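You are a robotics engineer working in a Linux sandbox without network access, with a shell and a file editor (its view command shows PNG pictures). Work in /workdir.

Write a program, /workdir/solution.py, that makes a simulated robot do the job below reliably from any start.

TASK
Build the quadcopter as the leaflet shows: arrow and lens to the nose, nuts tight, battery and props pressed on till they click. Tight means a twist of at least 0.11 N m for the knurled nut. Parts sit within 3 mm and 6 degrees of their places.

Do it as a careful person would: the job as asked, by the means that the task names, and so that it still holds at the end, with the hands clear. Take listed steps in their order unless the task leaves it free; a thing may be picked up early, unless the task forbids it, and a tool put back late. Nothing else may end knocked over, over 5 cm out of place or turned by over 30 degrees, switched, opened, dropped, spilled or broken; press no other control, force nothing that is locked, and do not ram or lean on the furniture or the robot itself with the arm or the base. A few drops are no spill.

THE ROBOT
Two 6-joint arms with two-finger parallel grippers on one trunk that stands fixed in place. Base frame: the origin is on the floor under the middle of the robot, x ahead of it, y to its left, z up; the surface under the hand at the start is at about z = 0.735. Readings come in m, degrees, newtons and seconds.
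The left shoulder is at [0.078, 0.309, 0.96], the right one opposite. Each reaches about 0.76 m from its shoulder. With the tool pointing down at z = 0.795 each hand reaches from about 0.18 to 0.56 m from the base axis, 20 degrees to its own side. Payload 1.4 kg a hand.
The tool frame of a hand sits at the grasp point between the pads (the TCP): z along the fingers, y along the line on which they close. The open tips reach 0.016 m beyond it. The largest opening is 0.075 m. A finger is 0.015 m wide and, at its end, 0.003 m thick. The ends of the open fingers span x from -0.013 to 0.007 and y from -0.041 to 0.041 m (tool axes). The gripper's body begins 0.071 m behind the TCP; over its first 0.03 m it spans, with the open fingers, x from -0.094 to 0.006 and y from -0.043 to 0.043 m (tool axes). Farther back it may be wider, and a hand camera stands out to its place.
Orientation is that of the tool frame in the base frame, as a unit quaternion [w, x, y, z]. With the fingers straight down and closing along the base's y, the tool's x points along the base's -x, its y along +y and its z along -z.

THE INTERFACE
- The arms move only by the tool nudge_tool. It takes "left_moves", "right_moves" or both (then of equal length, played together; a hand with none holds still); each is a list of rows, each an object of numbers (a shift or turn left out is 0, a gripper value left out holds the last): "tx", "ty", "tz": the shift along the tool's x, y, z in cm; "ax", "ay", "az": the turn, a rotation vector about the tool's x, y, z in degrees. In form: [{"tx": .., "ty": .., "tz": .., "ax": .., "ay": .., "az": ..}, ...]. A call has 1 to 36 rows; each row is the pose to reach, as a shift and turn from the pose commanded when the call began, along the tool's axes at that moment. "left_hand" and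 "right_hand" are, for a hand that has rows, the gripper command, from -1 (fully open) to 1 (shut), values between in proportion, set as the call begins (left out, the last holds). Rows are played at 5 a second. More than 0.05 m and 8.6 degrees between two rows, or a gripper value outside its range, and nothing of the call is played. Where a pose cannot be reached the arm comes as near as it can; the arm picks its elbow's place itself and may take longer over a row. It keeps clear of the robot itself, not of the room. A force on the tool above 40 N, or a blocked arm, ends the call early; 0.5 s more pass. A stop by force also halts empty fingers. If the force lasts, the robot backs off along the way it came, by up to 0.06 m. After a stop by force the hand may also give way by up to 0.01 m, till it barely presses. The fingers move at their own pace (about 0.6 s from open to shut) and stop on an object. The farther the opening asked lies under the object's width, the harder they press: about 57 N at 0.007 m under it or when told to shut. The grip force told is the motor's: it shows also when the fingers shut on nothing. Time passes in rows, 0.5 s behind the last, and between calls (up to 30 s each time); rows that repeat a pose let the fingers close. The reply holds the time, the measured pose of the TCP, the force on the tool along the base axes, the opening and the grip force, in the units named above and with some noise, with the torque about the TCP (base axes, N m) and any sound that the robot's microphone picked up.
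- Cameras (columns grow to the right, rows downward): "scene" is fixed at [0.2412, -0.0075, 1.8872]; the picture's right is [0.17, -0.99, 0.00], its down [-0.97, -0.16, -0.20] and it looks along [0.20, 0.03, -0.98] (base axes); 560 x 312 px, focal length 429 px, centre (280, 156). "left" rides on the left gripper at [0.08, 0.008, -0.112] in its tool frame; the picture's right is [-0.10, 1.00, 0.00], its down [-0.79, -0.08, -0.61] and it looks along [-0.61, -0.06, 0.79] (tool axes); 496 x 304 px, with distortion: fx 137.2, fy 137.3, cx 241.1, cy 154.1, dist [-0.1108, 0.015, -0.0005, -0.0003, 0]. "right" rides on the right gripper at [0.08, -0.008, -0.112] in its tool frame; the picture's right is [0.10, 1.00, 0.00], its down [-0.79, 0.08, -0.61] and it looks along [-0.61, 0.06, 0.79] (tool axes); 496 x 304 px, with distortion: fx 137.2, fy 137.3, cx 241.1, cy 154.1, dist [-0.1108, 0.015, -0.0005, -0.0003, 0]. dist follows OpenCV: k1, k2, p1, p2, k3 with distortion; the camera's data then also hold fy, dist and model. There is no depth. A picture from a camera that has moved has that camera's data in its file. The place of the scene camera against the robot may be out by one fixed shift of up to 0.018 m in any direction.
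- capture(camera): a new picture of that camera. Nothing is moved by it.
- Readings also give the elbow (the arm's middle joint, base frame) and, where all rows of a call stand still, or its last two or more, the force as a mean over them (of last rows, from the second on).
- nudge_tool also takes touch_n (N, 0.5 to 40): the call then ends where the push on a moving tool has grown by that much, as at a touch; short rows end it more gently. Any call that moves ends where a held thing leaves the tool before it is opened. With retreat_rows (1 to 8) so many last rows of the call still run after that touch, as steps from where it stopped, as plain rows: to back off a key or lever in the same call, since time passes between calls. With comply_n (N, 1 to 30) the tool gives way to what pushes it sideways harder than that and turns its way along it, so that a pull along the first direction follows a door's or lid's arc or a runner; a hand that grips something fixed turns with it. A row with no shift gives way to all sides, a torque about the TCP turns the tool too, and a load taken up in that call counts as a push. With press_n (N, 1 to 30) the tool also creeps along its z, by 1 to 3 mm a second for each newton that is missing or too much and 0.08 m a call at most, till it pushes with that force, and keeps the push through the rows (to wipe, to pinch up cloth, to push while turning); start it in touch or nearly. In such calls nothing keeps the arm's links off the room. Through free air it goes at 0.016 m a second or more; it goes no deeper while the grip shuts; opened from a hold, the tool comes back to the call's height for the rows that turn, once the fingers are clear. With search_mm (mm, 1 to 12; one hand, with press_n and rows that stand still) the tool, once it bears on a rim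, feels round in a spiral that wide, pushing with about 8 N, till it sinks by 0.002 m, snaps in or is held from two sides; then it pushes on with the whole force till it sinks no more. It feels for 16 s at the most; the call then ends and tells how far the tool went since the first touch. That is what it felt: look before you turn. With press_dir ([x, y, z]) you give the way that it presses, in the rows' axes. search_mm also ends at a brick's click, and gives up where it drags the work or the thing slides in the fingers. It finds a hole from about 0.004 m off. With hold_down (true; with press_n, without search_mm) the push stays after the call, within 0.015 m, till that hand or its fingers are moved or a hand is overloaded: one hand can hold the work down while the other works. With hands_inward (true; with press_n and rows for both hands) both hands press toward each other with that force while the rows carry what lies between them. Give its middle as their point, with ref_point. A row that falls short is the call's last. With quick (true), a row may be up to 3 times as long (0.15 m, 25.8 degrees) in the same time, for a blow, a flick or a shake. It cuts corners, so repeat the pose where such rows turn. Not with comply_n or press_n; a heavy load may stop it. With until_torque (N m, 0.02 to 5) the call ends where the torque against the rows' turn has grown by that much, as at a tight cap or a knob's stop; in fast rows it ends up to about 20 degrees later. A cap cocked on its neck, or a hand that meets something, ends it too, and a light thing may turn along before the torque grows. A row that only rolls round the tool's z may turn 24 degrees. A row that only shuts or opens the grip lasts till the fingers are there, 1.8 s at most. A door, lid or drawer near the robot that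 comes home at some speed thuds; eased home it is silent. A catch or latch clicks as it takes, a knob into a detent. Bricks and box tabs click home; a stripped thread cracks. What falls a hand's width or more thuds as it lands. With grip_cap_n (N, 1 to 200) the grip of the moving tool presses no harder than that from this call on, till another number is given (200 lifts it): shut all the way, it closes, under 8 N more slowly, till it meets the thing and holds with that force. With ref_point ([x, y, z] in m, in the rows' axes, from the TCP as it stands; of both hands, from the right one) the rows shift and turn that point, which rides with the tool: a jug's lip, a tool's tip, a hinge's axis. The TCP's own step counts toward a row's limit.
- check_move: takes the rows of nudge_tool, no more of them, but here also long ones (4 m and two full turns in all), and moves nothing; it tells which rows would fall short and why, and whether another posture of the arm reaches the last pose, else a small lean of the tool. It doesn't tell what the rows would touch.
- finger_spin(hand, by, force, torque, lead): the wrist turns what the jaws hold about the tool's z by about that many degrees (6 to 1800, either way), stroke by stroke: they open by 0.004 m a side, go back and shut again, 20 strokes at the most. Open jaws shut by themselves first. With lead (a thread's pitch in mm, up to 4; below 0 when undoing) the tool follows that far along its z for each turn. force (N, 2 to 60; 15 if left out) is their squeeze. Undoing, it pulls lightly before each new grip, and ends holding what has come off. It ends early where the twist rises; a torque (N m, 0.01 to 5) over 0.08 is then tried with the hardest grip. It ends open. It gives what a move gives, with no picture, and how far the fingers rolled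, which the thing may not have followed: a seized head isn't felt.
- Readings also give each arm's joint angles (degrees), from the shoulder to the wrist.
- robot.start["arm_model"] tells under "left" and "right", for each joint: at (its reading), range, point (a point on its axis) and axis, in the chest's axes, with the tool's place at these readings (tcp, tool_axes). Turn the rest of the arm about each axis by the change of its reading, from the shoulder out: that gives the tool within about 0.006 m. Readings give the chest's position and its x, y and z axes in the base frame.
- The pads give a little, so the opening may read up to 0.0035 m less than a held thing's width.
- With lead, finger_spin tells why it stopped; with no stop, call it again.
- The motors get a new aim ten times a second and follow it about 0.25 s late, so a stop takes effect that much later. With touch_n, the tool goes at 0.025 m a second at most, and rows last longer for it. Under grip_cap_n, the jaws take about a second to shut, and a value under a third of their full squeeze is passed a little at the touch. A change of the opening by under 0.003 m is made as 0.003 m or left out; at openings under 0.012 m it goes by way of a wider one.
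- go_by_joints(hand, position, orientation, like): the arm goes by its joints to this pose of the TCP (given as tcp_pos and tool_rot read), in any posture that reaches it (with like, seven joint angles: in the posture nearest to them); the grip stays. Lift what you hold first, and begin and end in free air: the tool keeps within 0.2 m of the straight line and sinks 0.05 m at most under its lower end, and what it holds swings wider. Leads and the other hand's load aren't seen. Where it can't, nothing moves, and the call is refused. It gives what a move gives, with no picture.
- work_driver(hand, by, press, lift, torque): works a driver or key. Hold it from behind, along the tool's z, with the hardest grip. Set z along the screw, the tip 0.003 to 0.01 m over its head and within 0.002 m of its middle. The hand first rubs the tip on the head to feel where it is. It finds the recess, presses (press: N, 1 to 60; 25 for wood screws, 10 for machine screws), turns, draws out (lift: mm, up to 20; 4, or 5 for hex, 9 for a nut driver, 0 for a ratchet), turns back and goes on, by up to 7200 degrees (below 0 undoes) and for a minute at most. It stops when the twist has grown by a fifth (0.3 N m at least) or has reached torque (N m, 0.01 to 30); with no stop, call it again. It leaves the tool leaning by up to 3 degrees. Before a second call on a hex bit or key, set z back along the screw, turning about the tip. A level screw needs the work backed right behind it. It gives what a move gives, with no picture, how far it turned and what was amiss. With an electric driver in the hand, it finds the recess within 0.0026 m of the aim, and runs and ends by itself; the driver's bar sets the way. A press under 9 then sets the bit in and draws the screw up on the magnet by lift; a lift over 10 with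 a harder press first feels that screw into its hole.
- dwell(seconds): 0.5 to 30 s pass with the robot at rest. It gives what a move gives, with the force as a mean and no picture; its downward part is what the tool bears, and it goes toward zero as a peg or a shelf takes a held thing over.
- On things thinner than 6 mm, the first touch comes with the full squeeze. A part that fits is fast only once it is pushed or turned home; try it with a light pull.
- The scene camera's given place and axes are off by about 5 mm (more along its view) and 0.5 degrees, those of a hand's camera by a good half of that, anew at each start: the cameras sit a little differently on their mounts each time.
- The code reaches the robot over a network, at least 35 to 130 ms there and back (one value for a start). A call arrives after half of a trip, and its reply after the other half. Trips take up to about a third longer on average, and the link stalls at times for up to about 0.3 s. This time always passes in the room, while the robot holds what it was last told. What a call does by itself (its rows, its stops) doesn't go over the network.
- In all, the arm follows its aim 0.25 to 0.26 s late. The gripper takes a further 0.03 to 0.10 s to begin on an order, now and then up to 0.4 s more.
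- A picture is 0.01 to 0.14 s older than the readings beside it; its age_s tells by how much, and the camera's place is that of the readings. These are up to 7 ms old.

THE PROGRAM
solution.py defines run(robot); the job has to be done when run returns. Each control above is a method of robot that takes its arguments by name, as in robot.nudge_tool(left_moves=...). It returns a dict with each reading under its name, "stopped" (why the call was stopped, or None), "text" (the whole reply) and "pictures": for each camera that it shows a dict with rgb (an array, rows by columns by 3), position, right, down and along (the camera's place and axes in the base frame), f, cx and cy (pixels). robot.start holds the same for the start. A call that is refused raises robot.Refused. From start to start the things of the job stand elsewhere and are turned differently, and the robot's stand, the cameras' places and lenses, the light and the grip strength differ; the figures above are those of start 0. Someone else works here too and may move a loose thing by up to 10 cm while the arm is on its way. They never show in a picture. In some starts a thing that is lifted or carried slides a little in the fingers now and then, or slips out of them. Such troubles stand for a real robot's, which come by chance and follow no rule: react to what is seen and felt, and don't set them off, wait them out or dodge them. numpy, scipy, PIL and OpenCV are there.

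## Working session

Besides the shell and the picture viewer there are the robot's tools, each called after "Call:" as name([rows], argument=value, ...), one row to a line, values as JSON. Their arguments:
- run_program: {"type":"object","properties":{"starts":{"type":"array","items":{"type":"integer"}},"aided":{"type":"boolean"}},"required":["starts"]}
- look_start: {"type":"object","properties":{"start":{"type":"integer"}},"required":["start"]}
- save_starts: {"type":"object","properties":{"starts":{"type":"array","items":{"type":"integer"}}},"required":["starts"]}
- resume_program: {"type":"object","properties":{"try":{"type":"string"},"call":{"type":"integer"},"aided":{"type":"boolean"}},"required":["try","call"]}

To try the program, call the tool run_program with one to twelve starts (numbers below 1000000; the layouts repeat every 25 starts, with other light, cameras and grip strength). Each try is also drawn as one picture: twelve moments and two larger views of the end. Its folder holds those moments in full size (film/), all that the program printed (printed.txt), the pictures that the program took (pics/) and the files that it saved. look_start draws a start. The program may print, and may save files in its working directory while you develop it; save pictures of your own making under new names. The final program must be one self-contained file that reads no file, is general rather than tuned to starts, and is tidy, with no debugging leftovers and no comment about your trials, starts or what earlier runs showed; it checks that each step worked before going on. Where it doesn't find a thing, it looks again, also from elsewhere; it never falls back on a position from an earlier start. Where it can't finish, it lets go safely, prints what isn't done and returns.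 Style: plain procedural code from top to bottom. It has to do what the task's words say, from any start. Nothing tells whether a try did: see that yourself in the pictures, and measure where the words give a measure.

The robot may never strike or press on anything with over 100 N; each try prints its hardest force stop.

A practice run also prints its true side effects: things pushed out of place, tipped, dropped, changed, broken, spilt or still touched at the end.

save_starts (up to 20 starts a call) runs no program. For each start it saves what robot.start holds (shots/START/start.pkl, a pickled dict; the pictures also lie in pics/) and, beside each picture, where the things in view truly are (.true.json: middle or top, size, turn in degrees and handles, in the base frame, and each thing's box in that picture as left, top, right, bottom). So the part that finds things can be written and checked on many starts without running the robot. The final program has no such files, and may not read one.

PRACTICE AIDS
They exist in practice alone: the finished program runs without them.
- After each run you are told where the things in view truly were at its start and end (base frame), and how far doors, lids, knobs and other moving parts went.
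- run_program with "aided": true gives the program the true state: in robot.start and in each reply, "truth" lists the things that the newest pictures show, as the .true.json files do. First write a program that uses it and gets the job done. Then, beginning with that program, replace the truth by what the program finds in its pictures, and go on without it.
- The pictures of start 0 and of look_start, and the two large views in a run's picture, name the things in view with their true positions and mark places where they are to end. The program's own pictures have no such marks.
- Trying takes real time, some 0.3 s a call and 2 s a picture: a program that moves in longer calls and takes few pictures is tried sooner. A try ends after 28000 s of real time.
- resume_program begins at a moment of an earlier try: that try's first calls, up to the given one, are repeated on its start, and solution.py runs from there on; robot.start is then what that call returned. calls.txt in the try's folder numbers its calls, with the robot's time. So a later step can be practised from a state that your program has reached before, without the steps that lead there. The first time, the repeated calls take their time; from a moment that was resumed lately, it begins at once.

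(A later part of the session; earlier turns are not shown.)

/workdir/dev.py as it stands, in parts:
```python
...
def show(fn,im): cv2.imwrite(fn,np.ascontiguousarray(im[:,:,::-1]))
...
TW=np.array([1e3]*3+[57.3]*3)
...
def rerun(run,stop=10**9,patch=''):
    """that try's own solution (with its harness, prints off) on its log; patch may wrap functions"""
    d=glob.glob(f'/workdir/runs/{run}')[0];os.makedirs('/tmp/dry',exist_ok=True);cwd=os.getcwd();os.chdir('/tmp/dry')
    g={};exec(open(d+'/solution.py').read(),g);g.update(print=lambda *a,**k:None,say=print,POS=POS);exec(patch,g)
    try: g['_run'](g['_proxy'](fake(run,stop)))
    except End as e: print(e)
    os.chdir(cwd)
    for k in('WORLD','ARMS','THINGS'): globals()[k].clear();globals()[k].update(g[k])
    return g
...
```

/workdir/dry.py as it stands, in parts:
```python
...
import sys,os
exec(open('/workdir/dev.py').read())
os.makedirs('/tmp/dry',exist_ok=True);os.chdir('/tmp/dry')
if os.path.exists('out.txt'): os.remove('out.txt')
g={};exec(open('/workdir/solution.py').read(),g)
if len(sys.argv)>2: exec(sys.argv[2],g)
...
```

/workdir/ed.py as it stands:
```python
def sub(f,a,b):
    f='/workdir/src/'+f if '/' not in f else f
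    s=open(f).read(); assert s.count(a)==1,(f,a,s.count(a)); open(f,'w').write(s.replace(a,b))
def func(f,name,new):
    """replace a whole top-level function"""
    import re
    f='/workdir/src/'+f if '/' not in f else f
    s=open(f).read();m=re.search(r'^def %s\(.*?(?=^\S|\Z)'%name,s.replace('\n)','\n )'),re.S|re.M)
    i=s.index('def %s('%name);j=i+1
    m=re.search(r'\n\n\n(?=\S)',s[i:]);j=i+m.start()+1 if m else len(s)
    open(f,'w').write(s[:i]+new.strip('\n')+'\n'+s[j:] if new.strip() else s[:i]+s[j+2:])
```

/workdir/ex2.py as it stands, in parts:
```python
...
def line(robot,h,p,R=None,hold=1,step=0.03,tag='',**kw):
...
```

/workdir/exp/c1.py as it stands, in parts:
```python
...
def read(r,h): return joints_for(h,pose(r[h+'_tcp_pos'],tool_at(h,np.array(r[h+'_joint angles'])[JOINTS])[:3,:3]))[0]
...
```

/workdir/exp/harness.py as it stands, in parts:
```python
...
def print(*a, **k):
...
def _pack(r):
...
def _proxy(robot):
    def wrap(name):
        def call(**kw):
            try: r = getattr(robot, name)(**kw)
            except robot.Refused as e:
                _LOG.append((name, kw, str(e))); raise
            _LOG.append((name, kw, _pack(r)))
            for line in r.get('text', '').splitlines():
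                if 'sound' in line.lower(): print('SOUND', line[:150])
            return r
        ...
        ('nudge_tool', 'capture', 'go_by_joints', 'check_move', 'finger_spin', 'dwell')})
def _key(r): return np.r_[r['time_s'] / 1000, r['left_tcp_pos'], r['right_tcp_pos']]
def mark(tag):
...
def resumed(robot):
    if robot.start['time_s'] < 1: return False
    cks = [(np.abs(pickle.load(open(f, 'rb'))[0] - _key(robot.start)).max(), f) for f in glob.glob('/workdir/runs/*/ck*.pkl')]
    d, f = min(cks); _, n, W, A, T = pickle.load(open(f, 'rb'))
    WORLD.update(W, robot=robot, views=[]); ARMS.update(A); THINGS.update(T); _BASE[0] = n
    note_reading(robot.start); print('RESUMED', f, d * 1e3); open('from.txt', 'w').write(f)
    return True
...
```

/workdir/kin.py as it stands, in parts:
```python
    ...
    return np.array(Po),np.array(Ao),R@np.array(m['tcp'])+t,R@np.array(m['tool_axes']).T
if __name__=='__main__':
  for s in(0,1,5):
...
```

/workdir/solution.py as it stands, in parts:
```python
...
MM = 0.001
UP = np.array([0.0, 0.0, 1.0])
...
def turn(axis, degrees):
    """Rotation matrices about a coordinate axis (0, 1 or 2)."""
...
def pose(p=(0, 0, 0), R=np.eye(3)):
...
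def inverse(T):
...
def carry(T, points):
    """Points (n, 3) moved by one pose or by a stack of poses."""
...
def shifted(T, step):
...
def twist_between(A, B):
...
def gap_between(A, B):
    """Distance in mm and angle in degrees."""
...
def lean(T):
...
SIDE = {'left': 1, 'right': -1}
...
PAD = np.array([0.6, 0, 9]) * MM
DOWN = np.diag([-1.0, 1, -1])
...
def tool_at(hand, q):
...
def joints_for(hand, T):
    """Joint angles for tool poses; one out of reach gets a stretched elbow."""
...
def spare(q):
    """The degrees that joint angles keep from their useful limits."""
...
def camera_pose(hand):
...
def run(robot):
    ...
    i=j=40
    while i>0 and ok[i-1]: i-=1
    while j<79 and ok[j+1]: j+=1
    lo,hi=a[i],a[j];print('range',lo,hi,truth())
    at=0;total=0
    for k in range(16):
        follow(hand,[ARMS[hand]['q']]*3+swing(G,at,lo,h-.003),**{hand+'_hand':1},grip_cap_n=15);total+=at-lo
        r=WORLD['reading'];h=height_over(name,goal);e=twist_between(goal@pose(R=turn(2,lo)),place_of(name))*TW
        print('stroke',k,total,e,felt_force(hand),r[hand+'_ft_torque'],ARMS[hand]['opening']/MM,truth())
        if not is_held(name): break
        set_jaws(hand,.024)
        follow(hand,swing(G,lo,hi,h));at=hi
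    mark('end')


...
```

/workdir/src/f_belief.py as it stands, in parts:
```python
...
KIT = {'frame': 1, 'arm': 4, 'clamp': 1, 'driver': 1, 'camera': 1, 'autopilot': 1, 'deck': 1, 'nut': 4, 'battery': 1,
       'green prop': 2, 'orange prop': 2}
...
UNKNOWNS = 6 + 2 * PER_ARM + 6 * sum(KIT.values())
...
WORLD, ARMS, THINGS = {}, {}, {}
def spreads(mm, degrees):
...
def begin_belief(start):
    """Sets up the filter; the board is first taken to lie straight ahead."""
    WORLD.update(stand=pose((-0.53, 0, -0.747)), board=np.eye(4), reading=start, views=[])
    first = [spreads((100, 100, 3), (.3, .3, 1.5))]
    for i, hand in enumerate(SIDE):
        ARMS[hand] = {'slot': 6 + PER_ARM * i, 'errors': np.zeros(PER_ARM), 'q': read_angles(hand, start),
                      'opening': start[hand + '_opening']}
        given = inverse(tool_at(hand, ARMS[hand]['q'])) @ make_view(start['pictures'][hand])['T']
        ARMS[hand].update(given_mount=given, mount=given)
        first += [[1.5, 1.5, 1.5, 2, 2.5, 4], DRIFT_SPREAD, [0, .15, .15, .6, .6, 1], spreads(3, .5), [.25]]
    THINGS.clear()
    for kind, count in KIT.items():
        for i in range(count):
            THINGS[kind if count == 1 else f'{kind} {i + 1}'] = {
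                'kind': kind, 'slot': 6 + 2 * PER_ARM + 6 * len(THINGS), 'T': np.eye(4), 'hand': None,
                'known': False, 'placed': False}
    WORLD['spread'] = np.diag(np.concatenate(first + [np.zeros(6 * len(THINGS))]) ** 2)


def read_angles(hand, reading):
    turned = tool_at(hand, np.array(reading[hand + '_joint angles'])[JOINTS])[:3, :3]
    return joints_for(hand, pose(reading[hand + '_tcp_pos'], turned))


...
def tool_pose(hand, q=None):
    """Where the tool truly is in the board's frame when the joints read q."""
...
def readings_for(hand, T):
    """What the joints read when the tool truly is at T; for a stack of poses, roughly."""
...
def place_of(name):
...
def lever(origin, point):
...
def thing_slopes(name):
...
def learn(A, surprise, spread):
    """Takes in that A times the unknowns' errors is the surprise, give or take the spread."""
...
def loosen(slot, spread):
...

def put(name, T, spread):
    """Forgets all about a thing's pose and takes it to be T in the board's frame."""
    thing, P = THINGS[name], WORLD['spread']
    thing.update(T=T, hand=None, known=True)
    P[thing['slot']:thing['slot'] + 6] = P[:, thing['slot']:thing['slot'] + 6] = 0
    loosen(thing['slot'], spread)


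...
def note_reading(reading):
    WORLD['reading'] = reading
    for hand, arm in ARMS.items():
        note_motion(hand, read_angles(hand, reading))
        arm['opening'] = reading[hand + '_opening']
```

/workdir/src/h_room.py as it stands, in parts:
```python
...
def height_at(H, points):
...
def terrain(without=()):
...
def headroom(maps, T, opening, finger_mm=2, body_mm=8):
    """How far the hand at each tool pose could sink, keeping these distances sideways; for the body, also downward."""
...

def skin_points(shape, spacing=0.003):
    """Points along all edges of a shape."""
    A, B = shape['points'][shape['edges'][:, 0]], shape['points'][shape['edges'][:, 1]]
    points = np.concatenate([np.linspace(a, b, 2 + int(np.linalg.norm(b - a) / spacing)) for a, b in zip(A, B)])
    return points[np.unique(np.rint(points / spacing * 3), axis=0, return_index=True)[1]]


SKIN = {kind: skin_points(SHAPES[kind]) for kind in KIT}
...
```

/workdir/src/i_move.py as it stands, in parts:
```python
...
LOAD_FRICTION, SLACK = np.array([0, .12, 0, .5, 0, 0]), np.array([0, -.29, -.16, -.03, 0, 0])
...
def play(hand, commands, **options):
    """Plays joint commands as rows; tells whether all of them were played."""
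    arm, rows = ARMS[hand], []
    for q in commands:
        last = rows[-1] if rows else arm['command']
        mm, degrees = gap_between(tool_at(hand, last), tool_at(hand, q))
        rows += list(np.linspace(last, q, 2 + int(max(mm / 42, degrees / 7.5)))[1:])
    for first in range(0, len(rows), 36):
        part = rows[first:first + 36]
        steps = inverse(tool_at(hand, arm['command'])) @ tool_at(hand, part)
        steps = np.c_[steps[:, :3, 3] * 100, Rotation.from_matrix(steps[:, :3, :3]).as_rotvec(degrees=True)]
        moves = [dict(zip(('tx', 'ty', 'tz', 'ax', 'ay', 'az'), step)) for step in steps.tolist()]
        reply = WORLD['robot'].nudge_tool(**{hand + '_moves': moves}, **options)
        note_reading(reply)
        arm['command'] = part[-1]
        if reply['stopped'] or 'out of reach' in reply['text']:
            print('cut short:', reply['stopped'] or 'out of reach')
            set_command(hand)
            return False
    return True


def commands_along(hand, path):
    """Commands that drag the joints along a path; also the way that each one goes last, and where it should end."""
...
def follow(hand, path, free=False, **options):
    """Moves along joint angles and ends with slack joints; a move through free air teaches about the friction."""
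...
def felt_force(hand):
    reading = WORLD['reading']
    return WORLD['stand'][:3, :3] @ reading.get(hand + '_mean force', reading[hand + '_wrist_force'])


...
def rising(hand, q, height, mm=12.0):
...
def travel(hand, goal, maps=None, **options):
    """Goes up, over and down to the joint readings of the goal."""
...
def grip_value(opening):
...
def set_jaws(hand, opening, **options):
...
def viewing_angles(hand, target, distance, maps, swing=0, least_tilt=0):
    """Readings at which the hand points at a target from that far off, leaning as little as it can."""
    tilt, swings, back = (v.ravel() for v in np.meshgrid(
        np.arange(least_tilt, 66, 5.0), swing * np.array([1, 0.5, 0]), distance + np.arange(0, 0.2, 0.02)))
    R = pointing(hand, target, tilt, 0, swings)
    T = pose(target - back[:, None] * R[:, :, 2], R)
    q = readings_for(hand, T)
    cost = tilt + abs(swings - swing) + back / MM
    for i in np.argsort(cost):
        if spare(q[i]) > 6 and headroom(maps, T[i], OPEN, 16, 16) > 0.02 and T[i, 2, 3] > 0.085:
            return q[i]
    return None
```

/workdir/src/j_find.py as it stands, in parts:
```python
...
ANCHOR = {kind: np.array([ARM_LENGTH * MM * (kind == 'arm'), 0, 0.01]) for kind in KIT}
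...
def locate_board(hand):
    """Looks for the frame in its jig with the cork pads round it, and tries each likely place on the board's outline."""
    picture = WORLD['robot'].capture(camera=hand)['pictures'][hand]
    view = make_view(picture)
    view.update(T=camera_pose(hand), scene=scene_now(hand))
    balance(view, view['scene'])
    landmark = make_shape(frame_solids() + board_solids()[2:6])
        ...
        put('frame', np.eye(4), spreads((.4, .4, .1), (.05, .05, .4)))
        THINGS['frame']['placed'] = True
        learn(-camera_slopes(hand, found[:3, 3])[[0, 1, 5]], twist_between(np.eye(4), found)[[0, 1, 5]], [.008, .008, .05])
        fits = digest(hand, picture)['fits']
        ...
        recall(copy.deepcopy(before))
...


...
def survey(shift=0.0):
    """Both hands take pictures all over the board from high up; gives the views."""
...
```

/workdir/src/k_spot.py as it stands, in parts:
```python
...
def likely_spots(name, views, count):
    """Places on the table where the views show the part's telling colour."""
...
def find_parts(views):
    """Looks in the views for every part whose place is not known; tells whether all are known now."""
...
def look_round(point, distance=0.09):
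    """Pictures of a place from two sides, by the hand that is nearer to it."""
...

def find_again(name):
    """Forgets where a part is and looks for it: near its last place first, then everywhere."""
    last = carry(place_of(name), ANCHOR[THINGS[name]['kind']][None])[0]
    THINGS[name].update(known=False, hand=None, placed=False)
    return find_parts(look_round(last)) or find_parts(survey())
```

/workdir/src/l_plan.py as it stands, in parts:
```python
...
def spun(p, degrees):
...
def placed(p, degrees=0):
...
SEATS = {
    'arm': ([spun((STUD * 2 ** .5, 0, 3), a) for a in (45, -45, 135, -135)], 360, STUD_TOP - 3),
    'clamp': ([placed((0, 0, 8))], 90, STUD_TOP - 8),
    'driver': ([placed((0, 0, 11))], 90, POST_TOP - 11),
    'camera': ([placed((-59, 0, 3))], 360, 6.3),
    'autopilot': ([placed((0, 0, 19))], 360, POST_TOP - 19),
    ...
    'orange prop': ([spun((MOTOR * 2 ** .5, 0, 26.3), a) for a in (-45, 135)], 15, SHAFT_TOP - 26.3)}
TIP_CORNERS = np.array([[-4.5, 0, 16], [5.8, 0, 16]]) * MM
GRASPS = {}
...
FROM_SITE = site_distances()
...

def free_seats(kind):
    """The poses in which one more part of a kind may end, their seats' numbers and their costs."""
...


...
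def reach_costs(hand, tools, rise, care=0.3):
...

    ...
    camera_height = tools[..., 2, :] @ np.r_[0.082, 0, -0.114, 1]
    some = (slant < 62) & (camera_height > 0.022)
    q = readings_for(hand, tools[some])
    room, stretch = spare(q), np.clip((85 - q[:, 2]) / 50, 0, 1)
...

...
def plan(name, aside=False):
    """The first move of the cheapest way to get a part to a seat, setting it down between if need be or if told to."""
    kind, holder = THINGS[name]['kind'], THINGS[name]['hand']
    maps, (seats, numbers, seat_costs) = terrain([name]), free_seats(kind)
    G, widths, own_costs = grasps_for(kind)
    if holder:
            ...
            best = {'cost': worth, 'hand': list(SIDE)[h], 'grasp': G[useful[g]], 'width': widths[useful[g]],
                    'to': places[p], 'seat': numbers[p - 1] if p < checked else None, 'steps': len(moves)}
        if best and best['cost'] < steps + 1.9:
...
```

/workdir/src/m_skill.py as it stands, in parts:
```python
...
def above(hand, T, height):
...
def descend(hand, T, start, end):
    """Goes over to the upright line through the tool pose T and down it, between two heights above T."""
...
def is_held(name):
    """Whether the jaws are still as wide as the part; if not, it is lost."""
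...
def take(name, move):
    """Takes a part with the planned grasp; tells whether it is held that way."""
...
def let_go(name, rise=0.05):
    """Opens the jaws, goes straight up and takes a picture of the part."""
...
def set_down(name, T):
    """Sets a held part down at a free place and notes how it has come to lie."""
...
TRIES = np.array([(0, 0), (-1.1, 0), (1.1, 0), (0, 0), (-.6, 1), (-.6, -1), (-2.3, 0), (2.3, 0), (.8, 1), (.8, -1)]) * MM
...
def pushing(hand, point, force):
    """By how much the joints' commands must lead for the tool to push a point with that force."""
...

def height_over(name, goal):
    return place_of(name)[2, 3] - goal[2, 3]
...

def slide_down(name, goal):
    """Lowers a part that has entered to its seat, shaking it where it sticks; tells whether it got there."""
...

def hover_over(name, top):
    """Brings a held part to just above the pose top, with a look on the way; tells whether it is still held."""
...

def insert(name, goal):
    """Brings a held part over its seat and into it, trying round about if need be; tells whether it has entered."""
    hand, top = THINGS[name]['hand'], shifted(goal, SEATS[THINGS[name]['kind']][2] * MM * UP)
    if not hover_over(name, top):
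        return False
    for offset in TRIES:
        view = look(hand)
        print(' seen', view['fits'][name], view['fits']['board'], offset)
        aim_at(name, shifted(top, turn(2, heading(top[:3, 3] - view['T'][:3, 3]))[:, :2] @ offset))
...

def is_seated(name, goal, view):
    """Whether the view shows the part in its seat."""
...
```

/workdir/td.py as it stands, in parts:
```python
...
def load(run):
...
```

View /workdir/v/a.png

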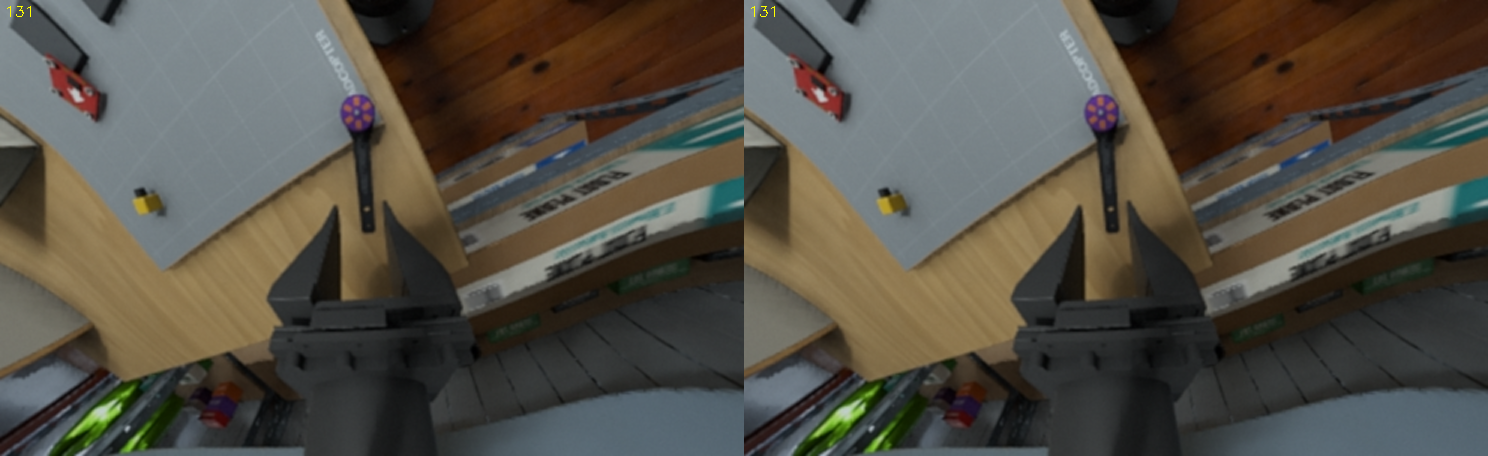

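```bash
cd /workdir && cat > /tmp/e1.py <<'E'
import sys; sys.path.insert(0,'/workdir')
from ed import *
# keep-out for the forearm
sub('l_plan.py',"    some = (slant < 62) & (camera_height > 0.022)\n","    some = (slant < 62) & (camera_height > 0.022) & wrist_over_table(tools)\n")
sub('i_move.py',"        if spare(q[i]) > 6 and headroom(","        if spare(q[i]) > 6 and wrist_over_table(T[i]) and headroom(")
sub('h_room.py',"def skin_points(","""def wrist_over_table(T):
    \"\"\"Whether the forearm's end keeps away from the shelves beside the table at each tool pose.\"\"\"
    return abs(T[..., 1, :] @ [-0.044, 0, -0.24, 1]) < 0.55


def skin_points(""")
# quick rows, sounds
sub('i_move.py',"    arm, rows = ARMS[hand], []\n","    arm, rows, pace = ARMS[hand], [], 3 if options.get('quick') else 1\n")
sub('i_move.py',"2 + int(max(mm / 42, degrees / 7.5)))","2 + int(max(mm / 42, degrees / 7.5) / pace))")
sub('f_belief.py',"    WORLD['reading'] = reading\n","    WORLD['reading'] = reading\n    WORLD['clicks'] += 'click' in reading['text']\n")
sub('f_belief.py',"reading=start, views=[])","reading=start, views=[], clicks=0)")
# seats that follow their carriers
sub('l_plan.py',"TIP_CORNERS =","CARRIERS = {**dict.fromkeys(KIT, 'frame'), 'battery': 'deck', 'green prop': 'arm', 'orange prop': 'arm'}\nTIP_CORNERS =")
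func('l_plan.py','free_seats','''
def carrier_of(kind, seat):
    """The fitted part that bears a seat."""
    return min((name for name, thing in THINGS.items() if thing['placed'] and thing['kind'] == CARRIERS[kind]),
               key=lambda name: np.linalg.norm((THINGS[name]['seat'] - seat)[:2, 3]))


def seat_now(kind, seat):
    """Where a seat of the leaflet is at present, since the frame has play in its jig."""
    carrier = THINGS[carrier_of(kind, seat)]
    return carrier['T'] @ inverse(carrier['seat']) @ seat


def free_seats(kind):
    """The poses in which one more part of a kind may end, and their costs: far ones first, props along their arms."""
    seats, step, _ = SEATS[kind]
    taken = [thing['seat'][:3, 3] for thing in THINGS.values() if thing['kind'] == kind and thing['placed']]
    options = [(seat, a) for seat in seats if not any(np.allclose(seat[:3, 3], p) for p in taken)
               for a in range(0, 360, step)]
    return ([seat @ placed((0, 0, 0), a) for seat, a in options],
            [0.3 * abs(np.sin(np.radians(a))) * ('prop' in kind) + 0.4 * (seat[0, 3] < -0.02) * (len(seats) > 1)
             for seat, a in options])
''')
sub('l_plan.py',"    maps, (seats, numbers, seat_costs) = terrain([name]), free_seats(kind)\n","    maps, (ideals, seat_costs) = terrain([name]), free_seats(kind)\n    seats = np.array([seat_now(kind, seat) for seat in ideals])\n")
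sub('l_plan.py',"'seat': numbers[p - 1] if p < checked else None","'seat': ideals[p - 1] if p < checked else None")
sub('j_find.py',"        THINGS['frame']['placed'] = True\n","        THINGS['frame'].update(placed=True, seat=np.eye(4))\n")
func('k_spot.py','find_again','''
def find_again(name):
    """Forgets where a part is and looks for it: near its last place first, then everywhere and from close by."""
    thing = THINGS[name]
    last = carry(place_of(name), ANCHOR[thing['kind']][None])[0]
    thing.update(known=False, hand=None, placed=False)
    if thing.get('seen'):
        find_parts(look_round(last))
    for shift in (0.02, -0.04):
        if not thing['known']:
            views = survey(shift)
            find_parts(views)
            for spot in likely_spots(name, views, 3):
                if not thing['known']:
                    find_parts(look_round(spot))
    return thing['known']
''')
sub('f_belief.py',"thing.update(T=T, hand=None, known=True)","thing.update(T=T, hand=None, known=True, seen=True)")
sub('f_belief.py',"def put(name",'''def jostle(mm, degrees):
    """All that is fitted may have shifted and turned in the jig together, and each part a little on its own."""
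    A = np.zeros((UNKNOWNS, 6))
    for thing in THINGS.values():
        if thing['placed']:
            A[thing['slot']:thing['slot'] + 6] = lever(np.zeros(3), thing['T'][:3, 3])
            loosen(thing['slot'], spreads((.05, .05, .02), (.02, .02, .2)))
    A *= spreads((mm, mm, 0), (0, 0, degrees))
    WORLD['spread'] += A @ A.T


def put(name''')
s=open('/workdir/src/m_skill.py').read()
i=s.index('def is_seated');s=s[:i].rstrip()+'\n'
open('/workdir/src/m_skill.py','w').write(s)
func('m_skill.py','slide_down','''
def slide_down(name, patience):
    """Lowers a part that has entered toward its seat, shaking it so many times at a place where it sticks."""
    hand, stuck = THINGS[name]['hand'], 0
    while stuck <= patience and is_held(name):
        goal = goal_of(name)
        height = height_over(name, goal)
        if height < (0.0018 if stuck else 0.001):
            return
        shake = spun((1, 0, 0), 90 * stuck)[:3, 3] * (stuck > 0)
        aim = goal @ pose(shake, turn(2, 1.5 * (-1) ** stuck * (stuck > 0))) @ inverse(THINGS[name]['T'])
        descend(hand, aim, height - 0.002, max(height - 0.012, -0.003) - 0.001 * stuck)
        print('   down', twist_between(goal, place_of(name)) * TW, felt_force(hand))
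        stuck = 0 if height_over(name, goal) < height - 0.002 else stuck + 1
''')
sub('m_skill.py',"def height_over(",'''def goal_of(name, mm=0.0):
    """The pose in which a part is to end, or so far above it."""
    return shifted(seat_now(THINGS[name]['kind'], THINGS[name]['seat']), mm * MM * UP)


def height_over(''')
sub('m_skill.py',"def insert(name, goal):","def insert(name):")
sub('m_skill.py',"""    hand, top = THINGS[name]['hand'], shifted(goal, SEATS[THINGS[name]['kind']][2] * MM * UP)
    if not hover_over(name, top):
        return False
    for offset in TRIES:
        view = look(hand)
""","""    hand, depth = THINGS[name]['hand'], SEATS[THINGS[name]['kind']][2]
    if not hover_over(name, depth):
        return False
    for offset in TRIES:
        view, top = look(hand), goal_of(name, depth)
""")
func('m_skill.py','hover_over','''
def hover_over(name, depth):
    """Brings a held part to just above where it enters its seat, with a look on the way; tells whether it is still held."""
    thing = THINGS[name]
    hand = thing['hand']
    if travel(hand, above(hand, goal_of(name, depth) @ inverse(thing['T']), 0.025)) and is_held(name):
        fits = look(hand)['fits']
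        print('over', fits[name], fits['board'], twist_between(goal_of(name, depth), place_of(name)) * TW, ARMS[hand]['q'])
        descend(hand, goal_of(name, depth) @ inverse(thing['T']), 0.022, 0.006)
        return is_held(name)
    return False
''')
E
python3 /tmp/e1.py && cat > src/n_fix.py <<'E'


def press(name, forces):
    """Pushes a held part straight down, harder each time, till it clicks, and eases off; tells whether it clicked."""
    hand, clicks = THINGS[name]['hand'], WORLD['clicks']
    arm = ARMS[hand]
    for force in forces:
        point = carry(tool_pose(hand), PAD[None])[0]
        aim = shifted(goal_of(name, -1) @ inverse(THINGS[name]['T']), 0)
        base = (readings_for(hand, aim) + arm['q']) / 2
        command = base + SLACK + pushing(hand, point, -force * UP)
        played = play(hand, list(np.linspace(arm['command'], command, 6)[1:]) + [command] * 2)
        miss = twist_between(goal_of(name), place_of(name))
        print('  pressed', force, miss * TW, felt_force(hand), arm['opening'] / MM)
        if WORLD['clicks'] > clicks or not played or np.hypot(*miss[:2]) > 0.012 or not is_held(name):
            break
    play(hand, list(np.linspace(arm['command'], arm['q'] + SLACK, 5)[1:]))
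    play(hand, [arm['q'] + SLACK] * 2)
    print('  eased', twist_between(goal_of(name), place_of(name)) * TW, felt_force(hand))
    return WORLD['clicks'] > clicks


# ---------------------------------------------------------------- screwing a nut down

NUT_WIDTH, NUT_TRAVEL = 0.0165, 2100


def best_swing(name):
    """A hand, and its tool poses for the widest clockwise swing round a nut that stands on its stud."""
    maps, options = terrain([name]), []
    centres = pose(goal_of(name)[:3, 3], turn(2, np.arange(180, -181, -5.0)))
    for tilt in range(0, 61, 5):
        R = turn(1, -tilt) @ DOWN
        grasp = pose(-R @ PAD, R)
        tools = centres @ shifted(grasp, (0.0035 - carry(grasp, TIP_CORNERS)[:, 2].min()) * UP)
        free = headroom(maps, tools, NUT_WIDTH, 1) > -0.001
        for hand in SIDE:
            q = readings_for(hand, tools)
            good = np.r_[False, free & (spare(q) > 5) & (q[:, 2] > 42), False]
            for first, end in np.nonzero(np.diff(good))[0].reshape(-1, 2):
                if end - first > 5:
                    options.append((560 / (end - first - 1) + 0.5 * tilt, hand, tools[first:end]))
    return min(options, key=lambda option: option[0], default=(0, None, None))[1:]


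def swing(hand, tools, opening, every, **options):
    """Sets the jaws and swings along tool poses from the nearest one on, by every so many; gives the degrees turned."""
    before = tool_pose(hand)
    first = np.argmin([gap_between(before, T)[1] for T in tools])
    rows = np.linspace(first, len(tools) - 1, 2 + int((len(tools) - 1 - first) / every))[1:].round().astype(int)
    commands = commands_along(hand, [readings_for(hand, T) for T in tools[rows]])[0]
    play(hand, commands, **{hand + '_hand': grip_value(opening)}, **options)
    return 5 * (np.argmin([gap_between(tool_pose(hand), T)[1] for T in tools]) - first)


def twist_felt(hand, centre):
    """The torque about the upright line through a point that the hand's readings show."""
    reading, R = WORLD['reading'], WORLD['stand'][:3, :3]
    return (R @ reading[hand + '_ft_torque'] + np.cross(tool_pose(hand)[:3, 3] - centre, felt_force(hand)))[2]


def reach_round(name):
    """Puts open jaws round a nut on its stud, ready for a stroke; gives the hand and the stroke's tool poses."""
    hand, tools = best_swing(name)
    if hand is None or not travel(hand, above(hand, tools[0], 0.035), **{hand + '_hand': grip_value(0.024)}):
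        return None, None
    centre = goal_of(name)[:3, 3]
    fits = look(hand)['fits']
    tools = shifted(tools, goal_of(name)[:3, 3] - centre)
    descend(hand, tools[0], 0.03, 0.001)
    print('round', hand, len(tools) * 5 - 5, 180 - lean(tools[0]), twist_between(tools[0], tool_pose(hand)) * TW, fits['board'])
    return hand, tools


def screw_down(name):
    """Spins a nut down with a light grip, then turns it with the hardest one till it resists; tells whether it did."""
    hand, tools = reach_round(name)
    if hand is None:
        return False
    back, turned, resisted = shifted(tools[::-1], 0.001 * UP), 0, 0
    for _ in range(90):
        if turned < NUT_TRAVEL - 5 * len(tools):
            turned += swing(hand, tools, NUT_WIDTH - 0.003, 3.4, quick=True)
        else:
            set_jaws(hand, 0)
            last = swing(hand, tools, 0, 1.4, until_torque=0.15)
            turned += last
            resisted = resisted + 1 if 'torque' in (WORLD['reading']['stopped'] or '') else 0
        report(name, hand, turned)
        if resisted > 1 or turned > NUT_TRAVEL + 900:
            break
        swing(hand, back, 0.024, 3.4, quick=True)
    set_jaws(hand, 0.024)
    follow(hand, rising(hand, ARMS[hand]['q'], 0.045, 8))
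    jostle(0.7, 1.5)
    put(name, goal_of(name), spreads((1, 1, 2), .3))
    return resisted > 1 and is_seated(name, look(hand))


# ---------------------------------------------------------------- the job

def is_seated(name, view, higher=0.0):
    """Whether the view shows the part in its seat, or up to so many mm higher."""
    count, share, _ = view['fits'].get(name, (0, 0, 0))
    miss = twist_between(goal_of(name), THINGS[name]['T'])
    print('seated?', count, share, miss * TW)
    miss[2] -= np.clip(miss[2], 0, higher * MM)
    miss[5] *= SEATS[THINGS[name]['kind']][1] > 15
    return share > 0.45 and np.linalg.norm(miss[:3]) < 0.0026 and np.linalg.norm(miss[3:]) < np.radians(5)


def note_fitted(name):
    thing = THINGS[name]
    carrier = carrier_of(thing['kind'], thing['seat'])
    A = thing_slopes(name) - lever(THINGS[carrier]['T'][:3, 3], thing['T'][:3, 3]) @ thing_slopes(carrier)
    learn(A[:5], twist_between(thing['T'], goal_of(name))[:5], spreads((.4, .4, .3), .5)[:5])
    thing['placed'] = True


def fasten(name):
    """Brings a held part into its seat and makes it fast there; tells whether that worked."""
    kind, clicks = THINGS[name]['kind'], WORLD['clicks']
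    clips = kind == 'battery' or 'prop' in kind
    if not insert(name):
        return False
    slide_down(name, 0 if clips or kind == 'nut' else 4)
    if clips and is_held(name) and WORLD['clicks'] == clicks:
        press(name, (10, 17, 24, 30, 36))
    elif is_held(name) and kind != 'nut' and height_over(name, goal_of(name)) > 0.002:
        press(name, (6,))
    if not is_held(name):
        return False
    hand = let_go(name)
    jostle(0.4, 0.5)
    if kind == 'nut':
        return is_seated(name, look(hand), 6) and screw_down(name)
    return is_seated(name, look(hand)) and (not clips or WORLD['clicks'] > clicks)


def fit(name, aside=False):
    """Takes a part and fits it to a seat, or only sets it aside; tells whether that has been done."""
    thing, anew = THINGS[name], False
    for attempt in range(10):
        if not thing['known'] and not find_again(name):
            return False
        move = plan(name, aside or anew and bool(thing['hand']))
        if move is None:
            return False
        print('PLAN', name, move['hand'], move['seat'] is not None and move['seat'][:2, 3] / MM, move['steps'], move['cost'], move['width'] / MM,
              180 - lean(place_of(name) @ move['grasp']), 180 - lean(move['to'] @ move['grasp']))
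        anew, thing['seat'] = False, move['seat']
        if not thing['hand'] and not take(name, move):
            continue
        if move['seat'] is None:
            set_down(name, move['to'])
            if aside and not thing['hand']:
                return True
        elif fasten(name):
            note_fitted(name)
            return True
        else:
            anew = True
    return False


def in_the_way():
    """The loose parts that lie where the motor arms come to be."""
    return [name for name, thing in THINGS.items() if thing['known'] and not thing['placed']
            and height_at(FROM_SITE, carry(thing['T'], SKIN[thing['kind']])).min() < 14]
E
python3 - <<'E'
import sys; sys.path.insert(0,'/workdir')
from ed import *
sub('/workdir/exp/harness.py',"""            try: r = getattr(robot, name)(**kw)
""","""            t0 = time.time()
            try: r = getattr(robot, name)(**kw)
""")
sub('/workdir/exp/harness.py',"_LOG.append((name, kw, _pack(r)))","_LOG.append((name, kw, {**_pack(r), 'real': time.time() - t0}))")
sub('/workdir/exp/harness.py',"if 'sound' in line.lower(): print('SOUND', line[:150])","if name != 'capture' and not line.startswith(('left_', 'right_', 'time_s', 'chest', 'stops so', 'left joints', 'right joints', 'truth')): print('TEXT', line[:170])")
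sub('/workdir/exp/harness.py',"    WORLD.update(W, robot=robot, views=[]);","    WORLD.update({'clicks': 0, **W}, robot=robot, views=[]);")
E
cat > exp/n2.py <<'E'
def truth(hand,kind='nut'):
    v=WORLD['robot'].capture(camera=hand);T=v.get('truth',[])
    return [(np.array(t['centre'])*1e3,t['yaw'],t['tilt']) for t in T if (kind in t['name'] and t['centre'][2]>.775 or 'deck' in t['name'])]
def report(name,hand,turned):
    r=WORLD['reading'];g=goal_of(name)[:3,3]
    print('stroke',turned,(carry(tool_pose(hand),PAD[None])[0]-g)/MM,felt_force(hand),'tq',twist_felt(hand,g),ARMS[hand]['opening']/MM,r[hand+'_grip_force'],r['time_s'],truth(hand) if turned>1500 or turned<500 else '')
def run(robot):
    resumed(robot)
    for n,t in THINGS.items():
        if t['placed']:
            t['seat']=np.eye(4) if n=='frame' else min((S@placed((0,0,0),a) for S in SEATS[t['kind']][0] for a in range(0,360,SEATS[t['kind']][1])),key=lambda S:sum(gap_between(S,t['T'])))
        t['seen']=True
    for name in ('green prop 1','battery','orange prop 1'):
        mark(name);print('RESULT',fit(name),truth('left',name.split()[0]))
    name='nut 2';mark(name);print('RESULT',fit(name))
    hand,tools=reach_round(name);mark('ramp')
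    swing(hand,tools[:len(tools)//2],.024,3.4,quick=True)
    T=tools[len(tools)//2-1];g=goal_of(name)[:3,3];C=pose(g)
    set_jaws(hand,0);report(name,hand,0)
    for a in (1,2,3,4,6,8,11,15,20,30):
        q=readings_for(hand,C@pose(R=turn(2,-a))@inverse(C)@T);play(hand,[q+SLACK]*3);report(name,hand,a);print('   ',q-ARMS[hand]['q'])
    set_jaws(hand,.024);follow(hand,rising(hand,ARMS[hand]['q'],.045,8));mark('end')
E
./mk.sh exp/n2.py && cat > /tmp/sim.py <<'E'
E
cat > ideal.py <<'E'
# runs solution.py from a checkpoint on an ideal kinematic robot with stubbed vision, to catch exceptions
import sys,os
exec(open('/workdir/dev.py').read())
def ideal(ckfile,patch=''):
    os.makedirs('/tmp/dry',exist_ok=True);os.chdir('/tmp/dry')
    if os.path.exists('out.txt'): os.remove('out.txt')
    g={};exec(open('/workdir/solution.py').read(),g)
    key,n,W,A,T=pickle.load(open(ckfile,'rb'));S={h:dict(T=tool_at(h,A[h]['command']),o=A[h]['opening'],g=-1) for h in SIDE};t=[key[0]*1000]
    def reply(**k):
        r={'time_s':t[0],'stopped':None,'text':'',**k}
        for h in SIDE:
            q=joints_for(h,S[h]['T'])-SLACK;X=tool_at(h,q)
            r.update({h+'_tcp_pos':X[:3,3],h+'_joint angles':np.insert(q,2,0),h+'_opening':S[h]['o'],h+'_wrist_force':np.zeros(3),h+'_ft_torque':np.zeros(3),h+'_grip_force':0.})
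        return r
    def nudge_tool(**k):
        for h in SIDE:
            if h+'_moves' in k:
                rows=k[h+'_moves'];assert len(rows)<=36
                Ts=[np.eye(4)]+[pose(np.array([m['tx'],m['ty'],m['tz']])/100,Rotation.from_rotvec([m['ax'],m['ay'],m['az']],degrees=True).as_matrix()) for m in rows]
                for a,b in zip(Ts,Ts[1:]): assert np.less(gap_between(a,b),np.array([50,8.6])*(3 if k.get('quick') else 1)).all(),gap_between(a,b)
                S[h]['T']=S[h]['T']@Ts[-1];t[0]+=.2*len(rows)+.6
                if h+'_hand' in k: S[h]['o']=max(.0375*(1-k[h+'_hand']),.015)
        if 'until_torque' in k: return reply(stopped='torque')
        return reply(text='click' if abs(np.array(list(rows[-1].values()))[3:]).max()>3 and len(rows)==7 else '')
    def go(hand,position,orientation,like):
        w,x,y,z=orientation;S[hand]['T']=pose(position,Rotation.from_quat([x,y,z,w]).as_matrix());return reply()
    robot=types.SimpleNamespace(start=reply(),Refused=Refused,nudge_tool=nudge_tool,go_by_joints=go,capture=lambda camera:reply(),dwell=lambda seconds:reply(),check_move=None,finger_spin=None)
    exec('''
import collections
def look(hand): return {'fits':collections.defaultdict(lambda:(50,.9,0),{n:(50,.9,0) for n in THINGS}),'T':camera_pose(hand),'hand':hand}
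def is_there(n,v): return True
def is_seated(*a): return True
def begin_arms(robot):
    WORLD['robot']=robot
    for a in ARMS.values(): a['friction']=np.zeros(6)
_res=resumed
def resumed(robot):
    _,n,W,A,T=pickle.load(open(CK,'rb'));WORLD.update({'clicks':0,**W},robot=robot,views=[]);ARMS.update(A);THINGS.update(T);begin_arms(robot);note_reading(robot.start);return True
LOAD_FRICTION=LOAD_FRICTION*0
''',g);g['CK']=ckfile;exec(patch,g)
    g['run'](robot);return open('out.txt').read()
if __name__=='__main__': print(ideal(os.path.abspath(sys.argv[1])))
E
time python3 ideal.py runs/018_start47/ck311.pkl | cut -c1-170 | grep -v -E 'tuned|dipped|seen' | head -90
```

```text
[0] MARK green prop 1 t=647 real=0
[0] PLAN green prop 1 right (-95 -95) 1 3.8 14.4 32 60
[3] down (-0.02 0.01 2.0 -0.00 0.00 0.00) (0.00 0.00 0.00) gap 16.0 (13.6 67 67 77 82 10.0)
[4] down (0.74 0.19 1.1 0.03 -0.14 0.00) (0.00 0.00 0.00) gap 16.0 (13.6 66 67 77 82 10.0)
[7] lifted (50 0.90 0) (0.00 0.00 0.00 0.00 0.00 0.00) 15.0 (1.4 0.14)
[8] over (50 0.90 0) (50 0.90 0) (-0.11 0.22 25 0.00 0.01 -0.01) (60 41 95 43 148 91)
[12] TEXT click
[12]   pressed 10 (-27 -5.4 -38 0.89 8.7 -0.73) (0.00 0.00 0.00) 15.0
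[14]   eased (-27 -5.4 -38 0.89 8.7 -0.73) (0.00 0.00 0.00)
[17] RESULT True ()
[18] MARK battery t=686 real=3
[18] PLAN battery right (0.00 0.00) 1 1.9 32 40 40
[22] down (-0.07 -0.01 0.04 -0.00 0.08 -0.11) (0.00 0.00 0.00) gap 16.0 (-1.3 58 68 53 49 -93)
[25] lifted (50 0.90 0) (0.00 0.00 0.00 0.00 0.00 0.00) 15.0 (0.06 0.13)
[26] over (50 0.90 0) (50 0.90 0) (-0.36 -0.07 25 -0.05 0.04 0.00) (49 50 67 34 117 42)
[30]    down (0.06 -0.05 -3.0 -0.00 0.00 0.00) (0.00 0.00 0.00)
[31] TEXT click
[31]   pressed 10 (-41 -28 -56 -5.8 9.9 0.85) (0.00 0.00 0.00) 15.0
[33]   eased (-41 -28 -56 -5.8 9.9 0.85) (0.00 0.00 0.00)
[36] RESULT True ()
[37] MARK orange prop 1 t=730 real=3
[37] PLAN orange prop 1 right False 2 4.0 14.4 17.4 20
[40] down (0.51 -0.17 2.5 -0.02 -0.12 -0.17) (0.00 0.00 0.00) gap 16.0 (10.8 59 75 62 83 15.6)
[41] down (-0.13 -0.29 0.79 -0.04 -0.01 -0.17) (0.00 0.00 0.00) gap 16.0 (10.8 59 75 63 83 15.6)
[44] lifted (50 0.90 0) (0.00 0.00 0.00 0.00 0.00 0.00) 15.0 (0.81 0.17)
[48] PLAN orange prop 1 right (95 -95) 1 2.4 14.4 40 50
[51] down (-0.02 -0.03 2.0 -0.01 -0.00 -0.00) (0.00 0.00 0.00) gap 16.0 (-5.4 53 98 34 49 77)
[52] down (-0.03 -0.02 0.98 -0.01 -0.00 -0.00) (0.00 0.00 0.00) gap 16.0 (-5.4 53 98 34 49 77)
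[55] lifted (50 0.90 0) (0.00 0.00 0.00 0.00 0.00 0.00) 15.0 (0.98 0.01)
[56] over (50 0.90 0) (50 0.90 0) (-0.50 -0.25 25 -0.02 0.05 0.00) (25 44 91 -3.8 74 -12.7)
[60] TEXT click
[60]   pressed 10 (-63 -32 -71 -7.1 14.7 -1.0) (0.00 0.00 0.00) 15.0
[62]   eased (-63 -32 -71 -7.1 14.7 -1.0) (0.00 0.00 0.00)
[65] RESULT True ()
[66] MARK nut 2 t=798 real=8
[66] PLAN nut 2 right (29 -29) 1 1.8 16.5 40 40
[69] down (0.19 -0.15 2.1 0.09 0.06 0.00) (0.00 0.00 0.00) gap 16.0 (41 36 117 11.4 125 65)
[70] down (-0.06 -0.38 0.78 0.04 0.12 0.00) (0.00 0.00 0.00) gap 16.0 (41 35 117 11.5 125 65)
[73] lifted (50 0.90 0) (0.00 0.00 0.00 0.00 0.00 0.00) 15.0 (0.86 0.12)
[74] over (50 0.90 0) (50 0.90 0) (-1.7 -0.87 23 -0.18 0.28 0.01) (31 52 67 35 57 -46)
[78]    down (-0.02 0.14 -3.0 0.00 -0.00 0.01) (0.00 0.00 0.00)
[82] round right 100 30 (-0.03 -0.01 0.99 -0.00 0.00 0.00) (50 0.90 0)
[84] stroke 100 (-0.01 -0.00 12.1) (0.00 0.00 0.00) tq 0.00 15.0 0.00 842 ()
[87] stroke 200 (-0.00 -0.01 12.2) (0.00 0.00 0.00) tq 0.00 15.0 0.00 845 ()
[90] stroke 300 (-0.00 -0.01 12.2) (0.00 0.00 0.00) tq 0.00 15.0 0.00 849 ()
[93] stroke 400 (-0.00 -0.01 12.2) (0.00 0.00 0.00) tq 0.00 15.0 0.00 852 ()
[95] stroke 500 (-0.00 -0.01 12.2) (0.00 0.00 0.00) tq 0.00 15.0 0.00 856 
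[97] stroke 600 (-0.00 -0.01 12.2) (0.00 0.00 0.00) tq 0.00 15.0 0.00 860 
[99] stroke 700 (-0.00 -0.01 12.2) (0.00 0.00 0.00) tq 0.00 15.0 0.00 863 
[101] stroke 800 (-0.00 -0.01 12.2) (0.00 0.00 0.00) tq 0.00 15.0 0.00 867 
[103] stroke 900 (-0.00 -0.01 12.2) (0.00 0.00 0.00) tq 0.00 15.0 0.00 870 
[105] stroke 1000 (-0.00 -0.01 12.2) (0.00 0.00 0.00) tq 0.00 15.0 0.00 874 
[107] stroke 1100 (-0.00 -0.01 12.2) (0.00 0.00 0.00) tq 0.00 15.0 0.00 878 
[109] stroke 1200 (-0.00 -0.01 12.2) (0.00 0.00 0.00) tq 0.00 15.0 0.00 881 
[111] stroke 1300 (-0.00 -0.01 12.2) (0.00 0.00 0.00) tq 0.00 15.0 0.00 885 
[113] stroke 1400 (-0.00 -0.01 12.2) (0.00 0.00 0.00) tq 0.00 15.0 0.00 888 
[115] stroke 1500 (-0.00 -0.01 12.2) (0.00 0.00 0.00) tq 0.00 15.0 0.00 892 
[118] stroke 1600 (-0.00 -0.01 12.2) (0.00 0.00 0.00) tq 0.00 15.0 0.00 896 ()
[121] stroke 1700 (-0.00 -0.01 12.2) (0.00 0.00 0.00) tq 0.00 15.0 0.00 899 ()
[124] stroke 1800 (-0.00 -0.01 12.2) (0.00 0.00 0.00) tq 0.00 15.0 0.00 903 ()
[127] stroke 1900 (-0.00 -0.01 12.2) (0.00 0.00 0.00) tq 0.00 15.0 0.00 906 ()
[130] stroke 2000 (-0.00 -0.01 12.2) (0.00 0.00 0.00) tq 0.00 15.0 0.00 910 ()
[133] cut short: torque
[135] stroke 2100 (-1.3 -1.2 8.6) (0.00 0.00 0.00) tq 0.00 15.0 0.00 918 ()
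[138] cut short: torque
[140] stroke 2200 (-1.3 -1.2 8.6) (0.00 0.00 0.00) tq 0.00 15.0 0.00 926 ()
[143] cut short: torque
[145] stroke 2300 (-1.3 -1.2 8.6) (0.00 0.00 0.00) tq 0.00 15.0 0.00 935 ()
[148] cut short: torque
[150] stroke 2400 (-1.3 -1.2 8.6) (0.00 0.00 0.00) tq 0.00 15.0 0.00 943 ()
[153] cut short: torque
[155] stroke 2500 (-1.3 -1.2 8.6) (0.00 0.00 0.00) tq 0.00 15.0 0.00 951 ()
[158] cut short: torque
[160] stroke 2600 (-1.3 -1.2 8.6) (0.00 0.00 0.00) tq 0.00 15.0 0.00 959 ()
[163] cut short: torque
[165] stroke 2700 (-1.3 -1.2 8.6) (0.00 0.00 0.00) tq 0.00 15.0 0.00 967 ()
[168] cut short: torque
[170] stroke 2800 (-1.3 -1.2 8.6) (0.00 0.00 0.00) tq 0.00 15.0 0.00 976 ()
[173] cut short: torque
[175] stroke 2900 (-1.3 -1.2 8.6) (0.00 0.00 0.00) tq 0.00 15.0 0.00 984 ()
[178] cut short: torque
[180] stroke 3000 (-1.3 -1.2 8.6) (0.00 0.00 0.00) tq 0.00 15.0 0.00 992 ()
[183] cut short: torque
[185] stroke 3100 (-1.3 -1.2 8.6) (0.00 0.00 0.00) tq 0.00 15.0 0.00 1000 ()
[187] PLAN nut 2 right (29 -29) 1 1.9 16.5 40 40
[190] down (0.00 0.00 0.00 0.00 -0.00 0.00) (0.00 0.00 0.00) gap 16.0 (31 55 69 30 57 -46)
[193] lifted (50 0.90 0) (0.00 0.00 0.00 0.00 0.00 0.00) 15.0 (0.00 0.00)
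[194] over (50 0.90 0) (50 0.90 0) (-0.51 -0.32 25 -0.02 0.04 -0.00) (31 52 66 35 57 -46)
[198]    down (0.07 0.04 -3.0 0.00 -0.00 -0.00) (0.00 0.00 0.00)
[202] round right 100 30 (-0.02 -0.01 1.00 -0.00 0.00 -0.00) (50 0.90 0)
real	0m52.682s
user	0m54.624s
sys	0m0.928s
```

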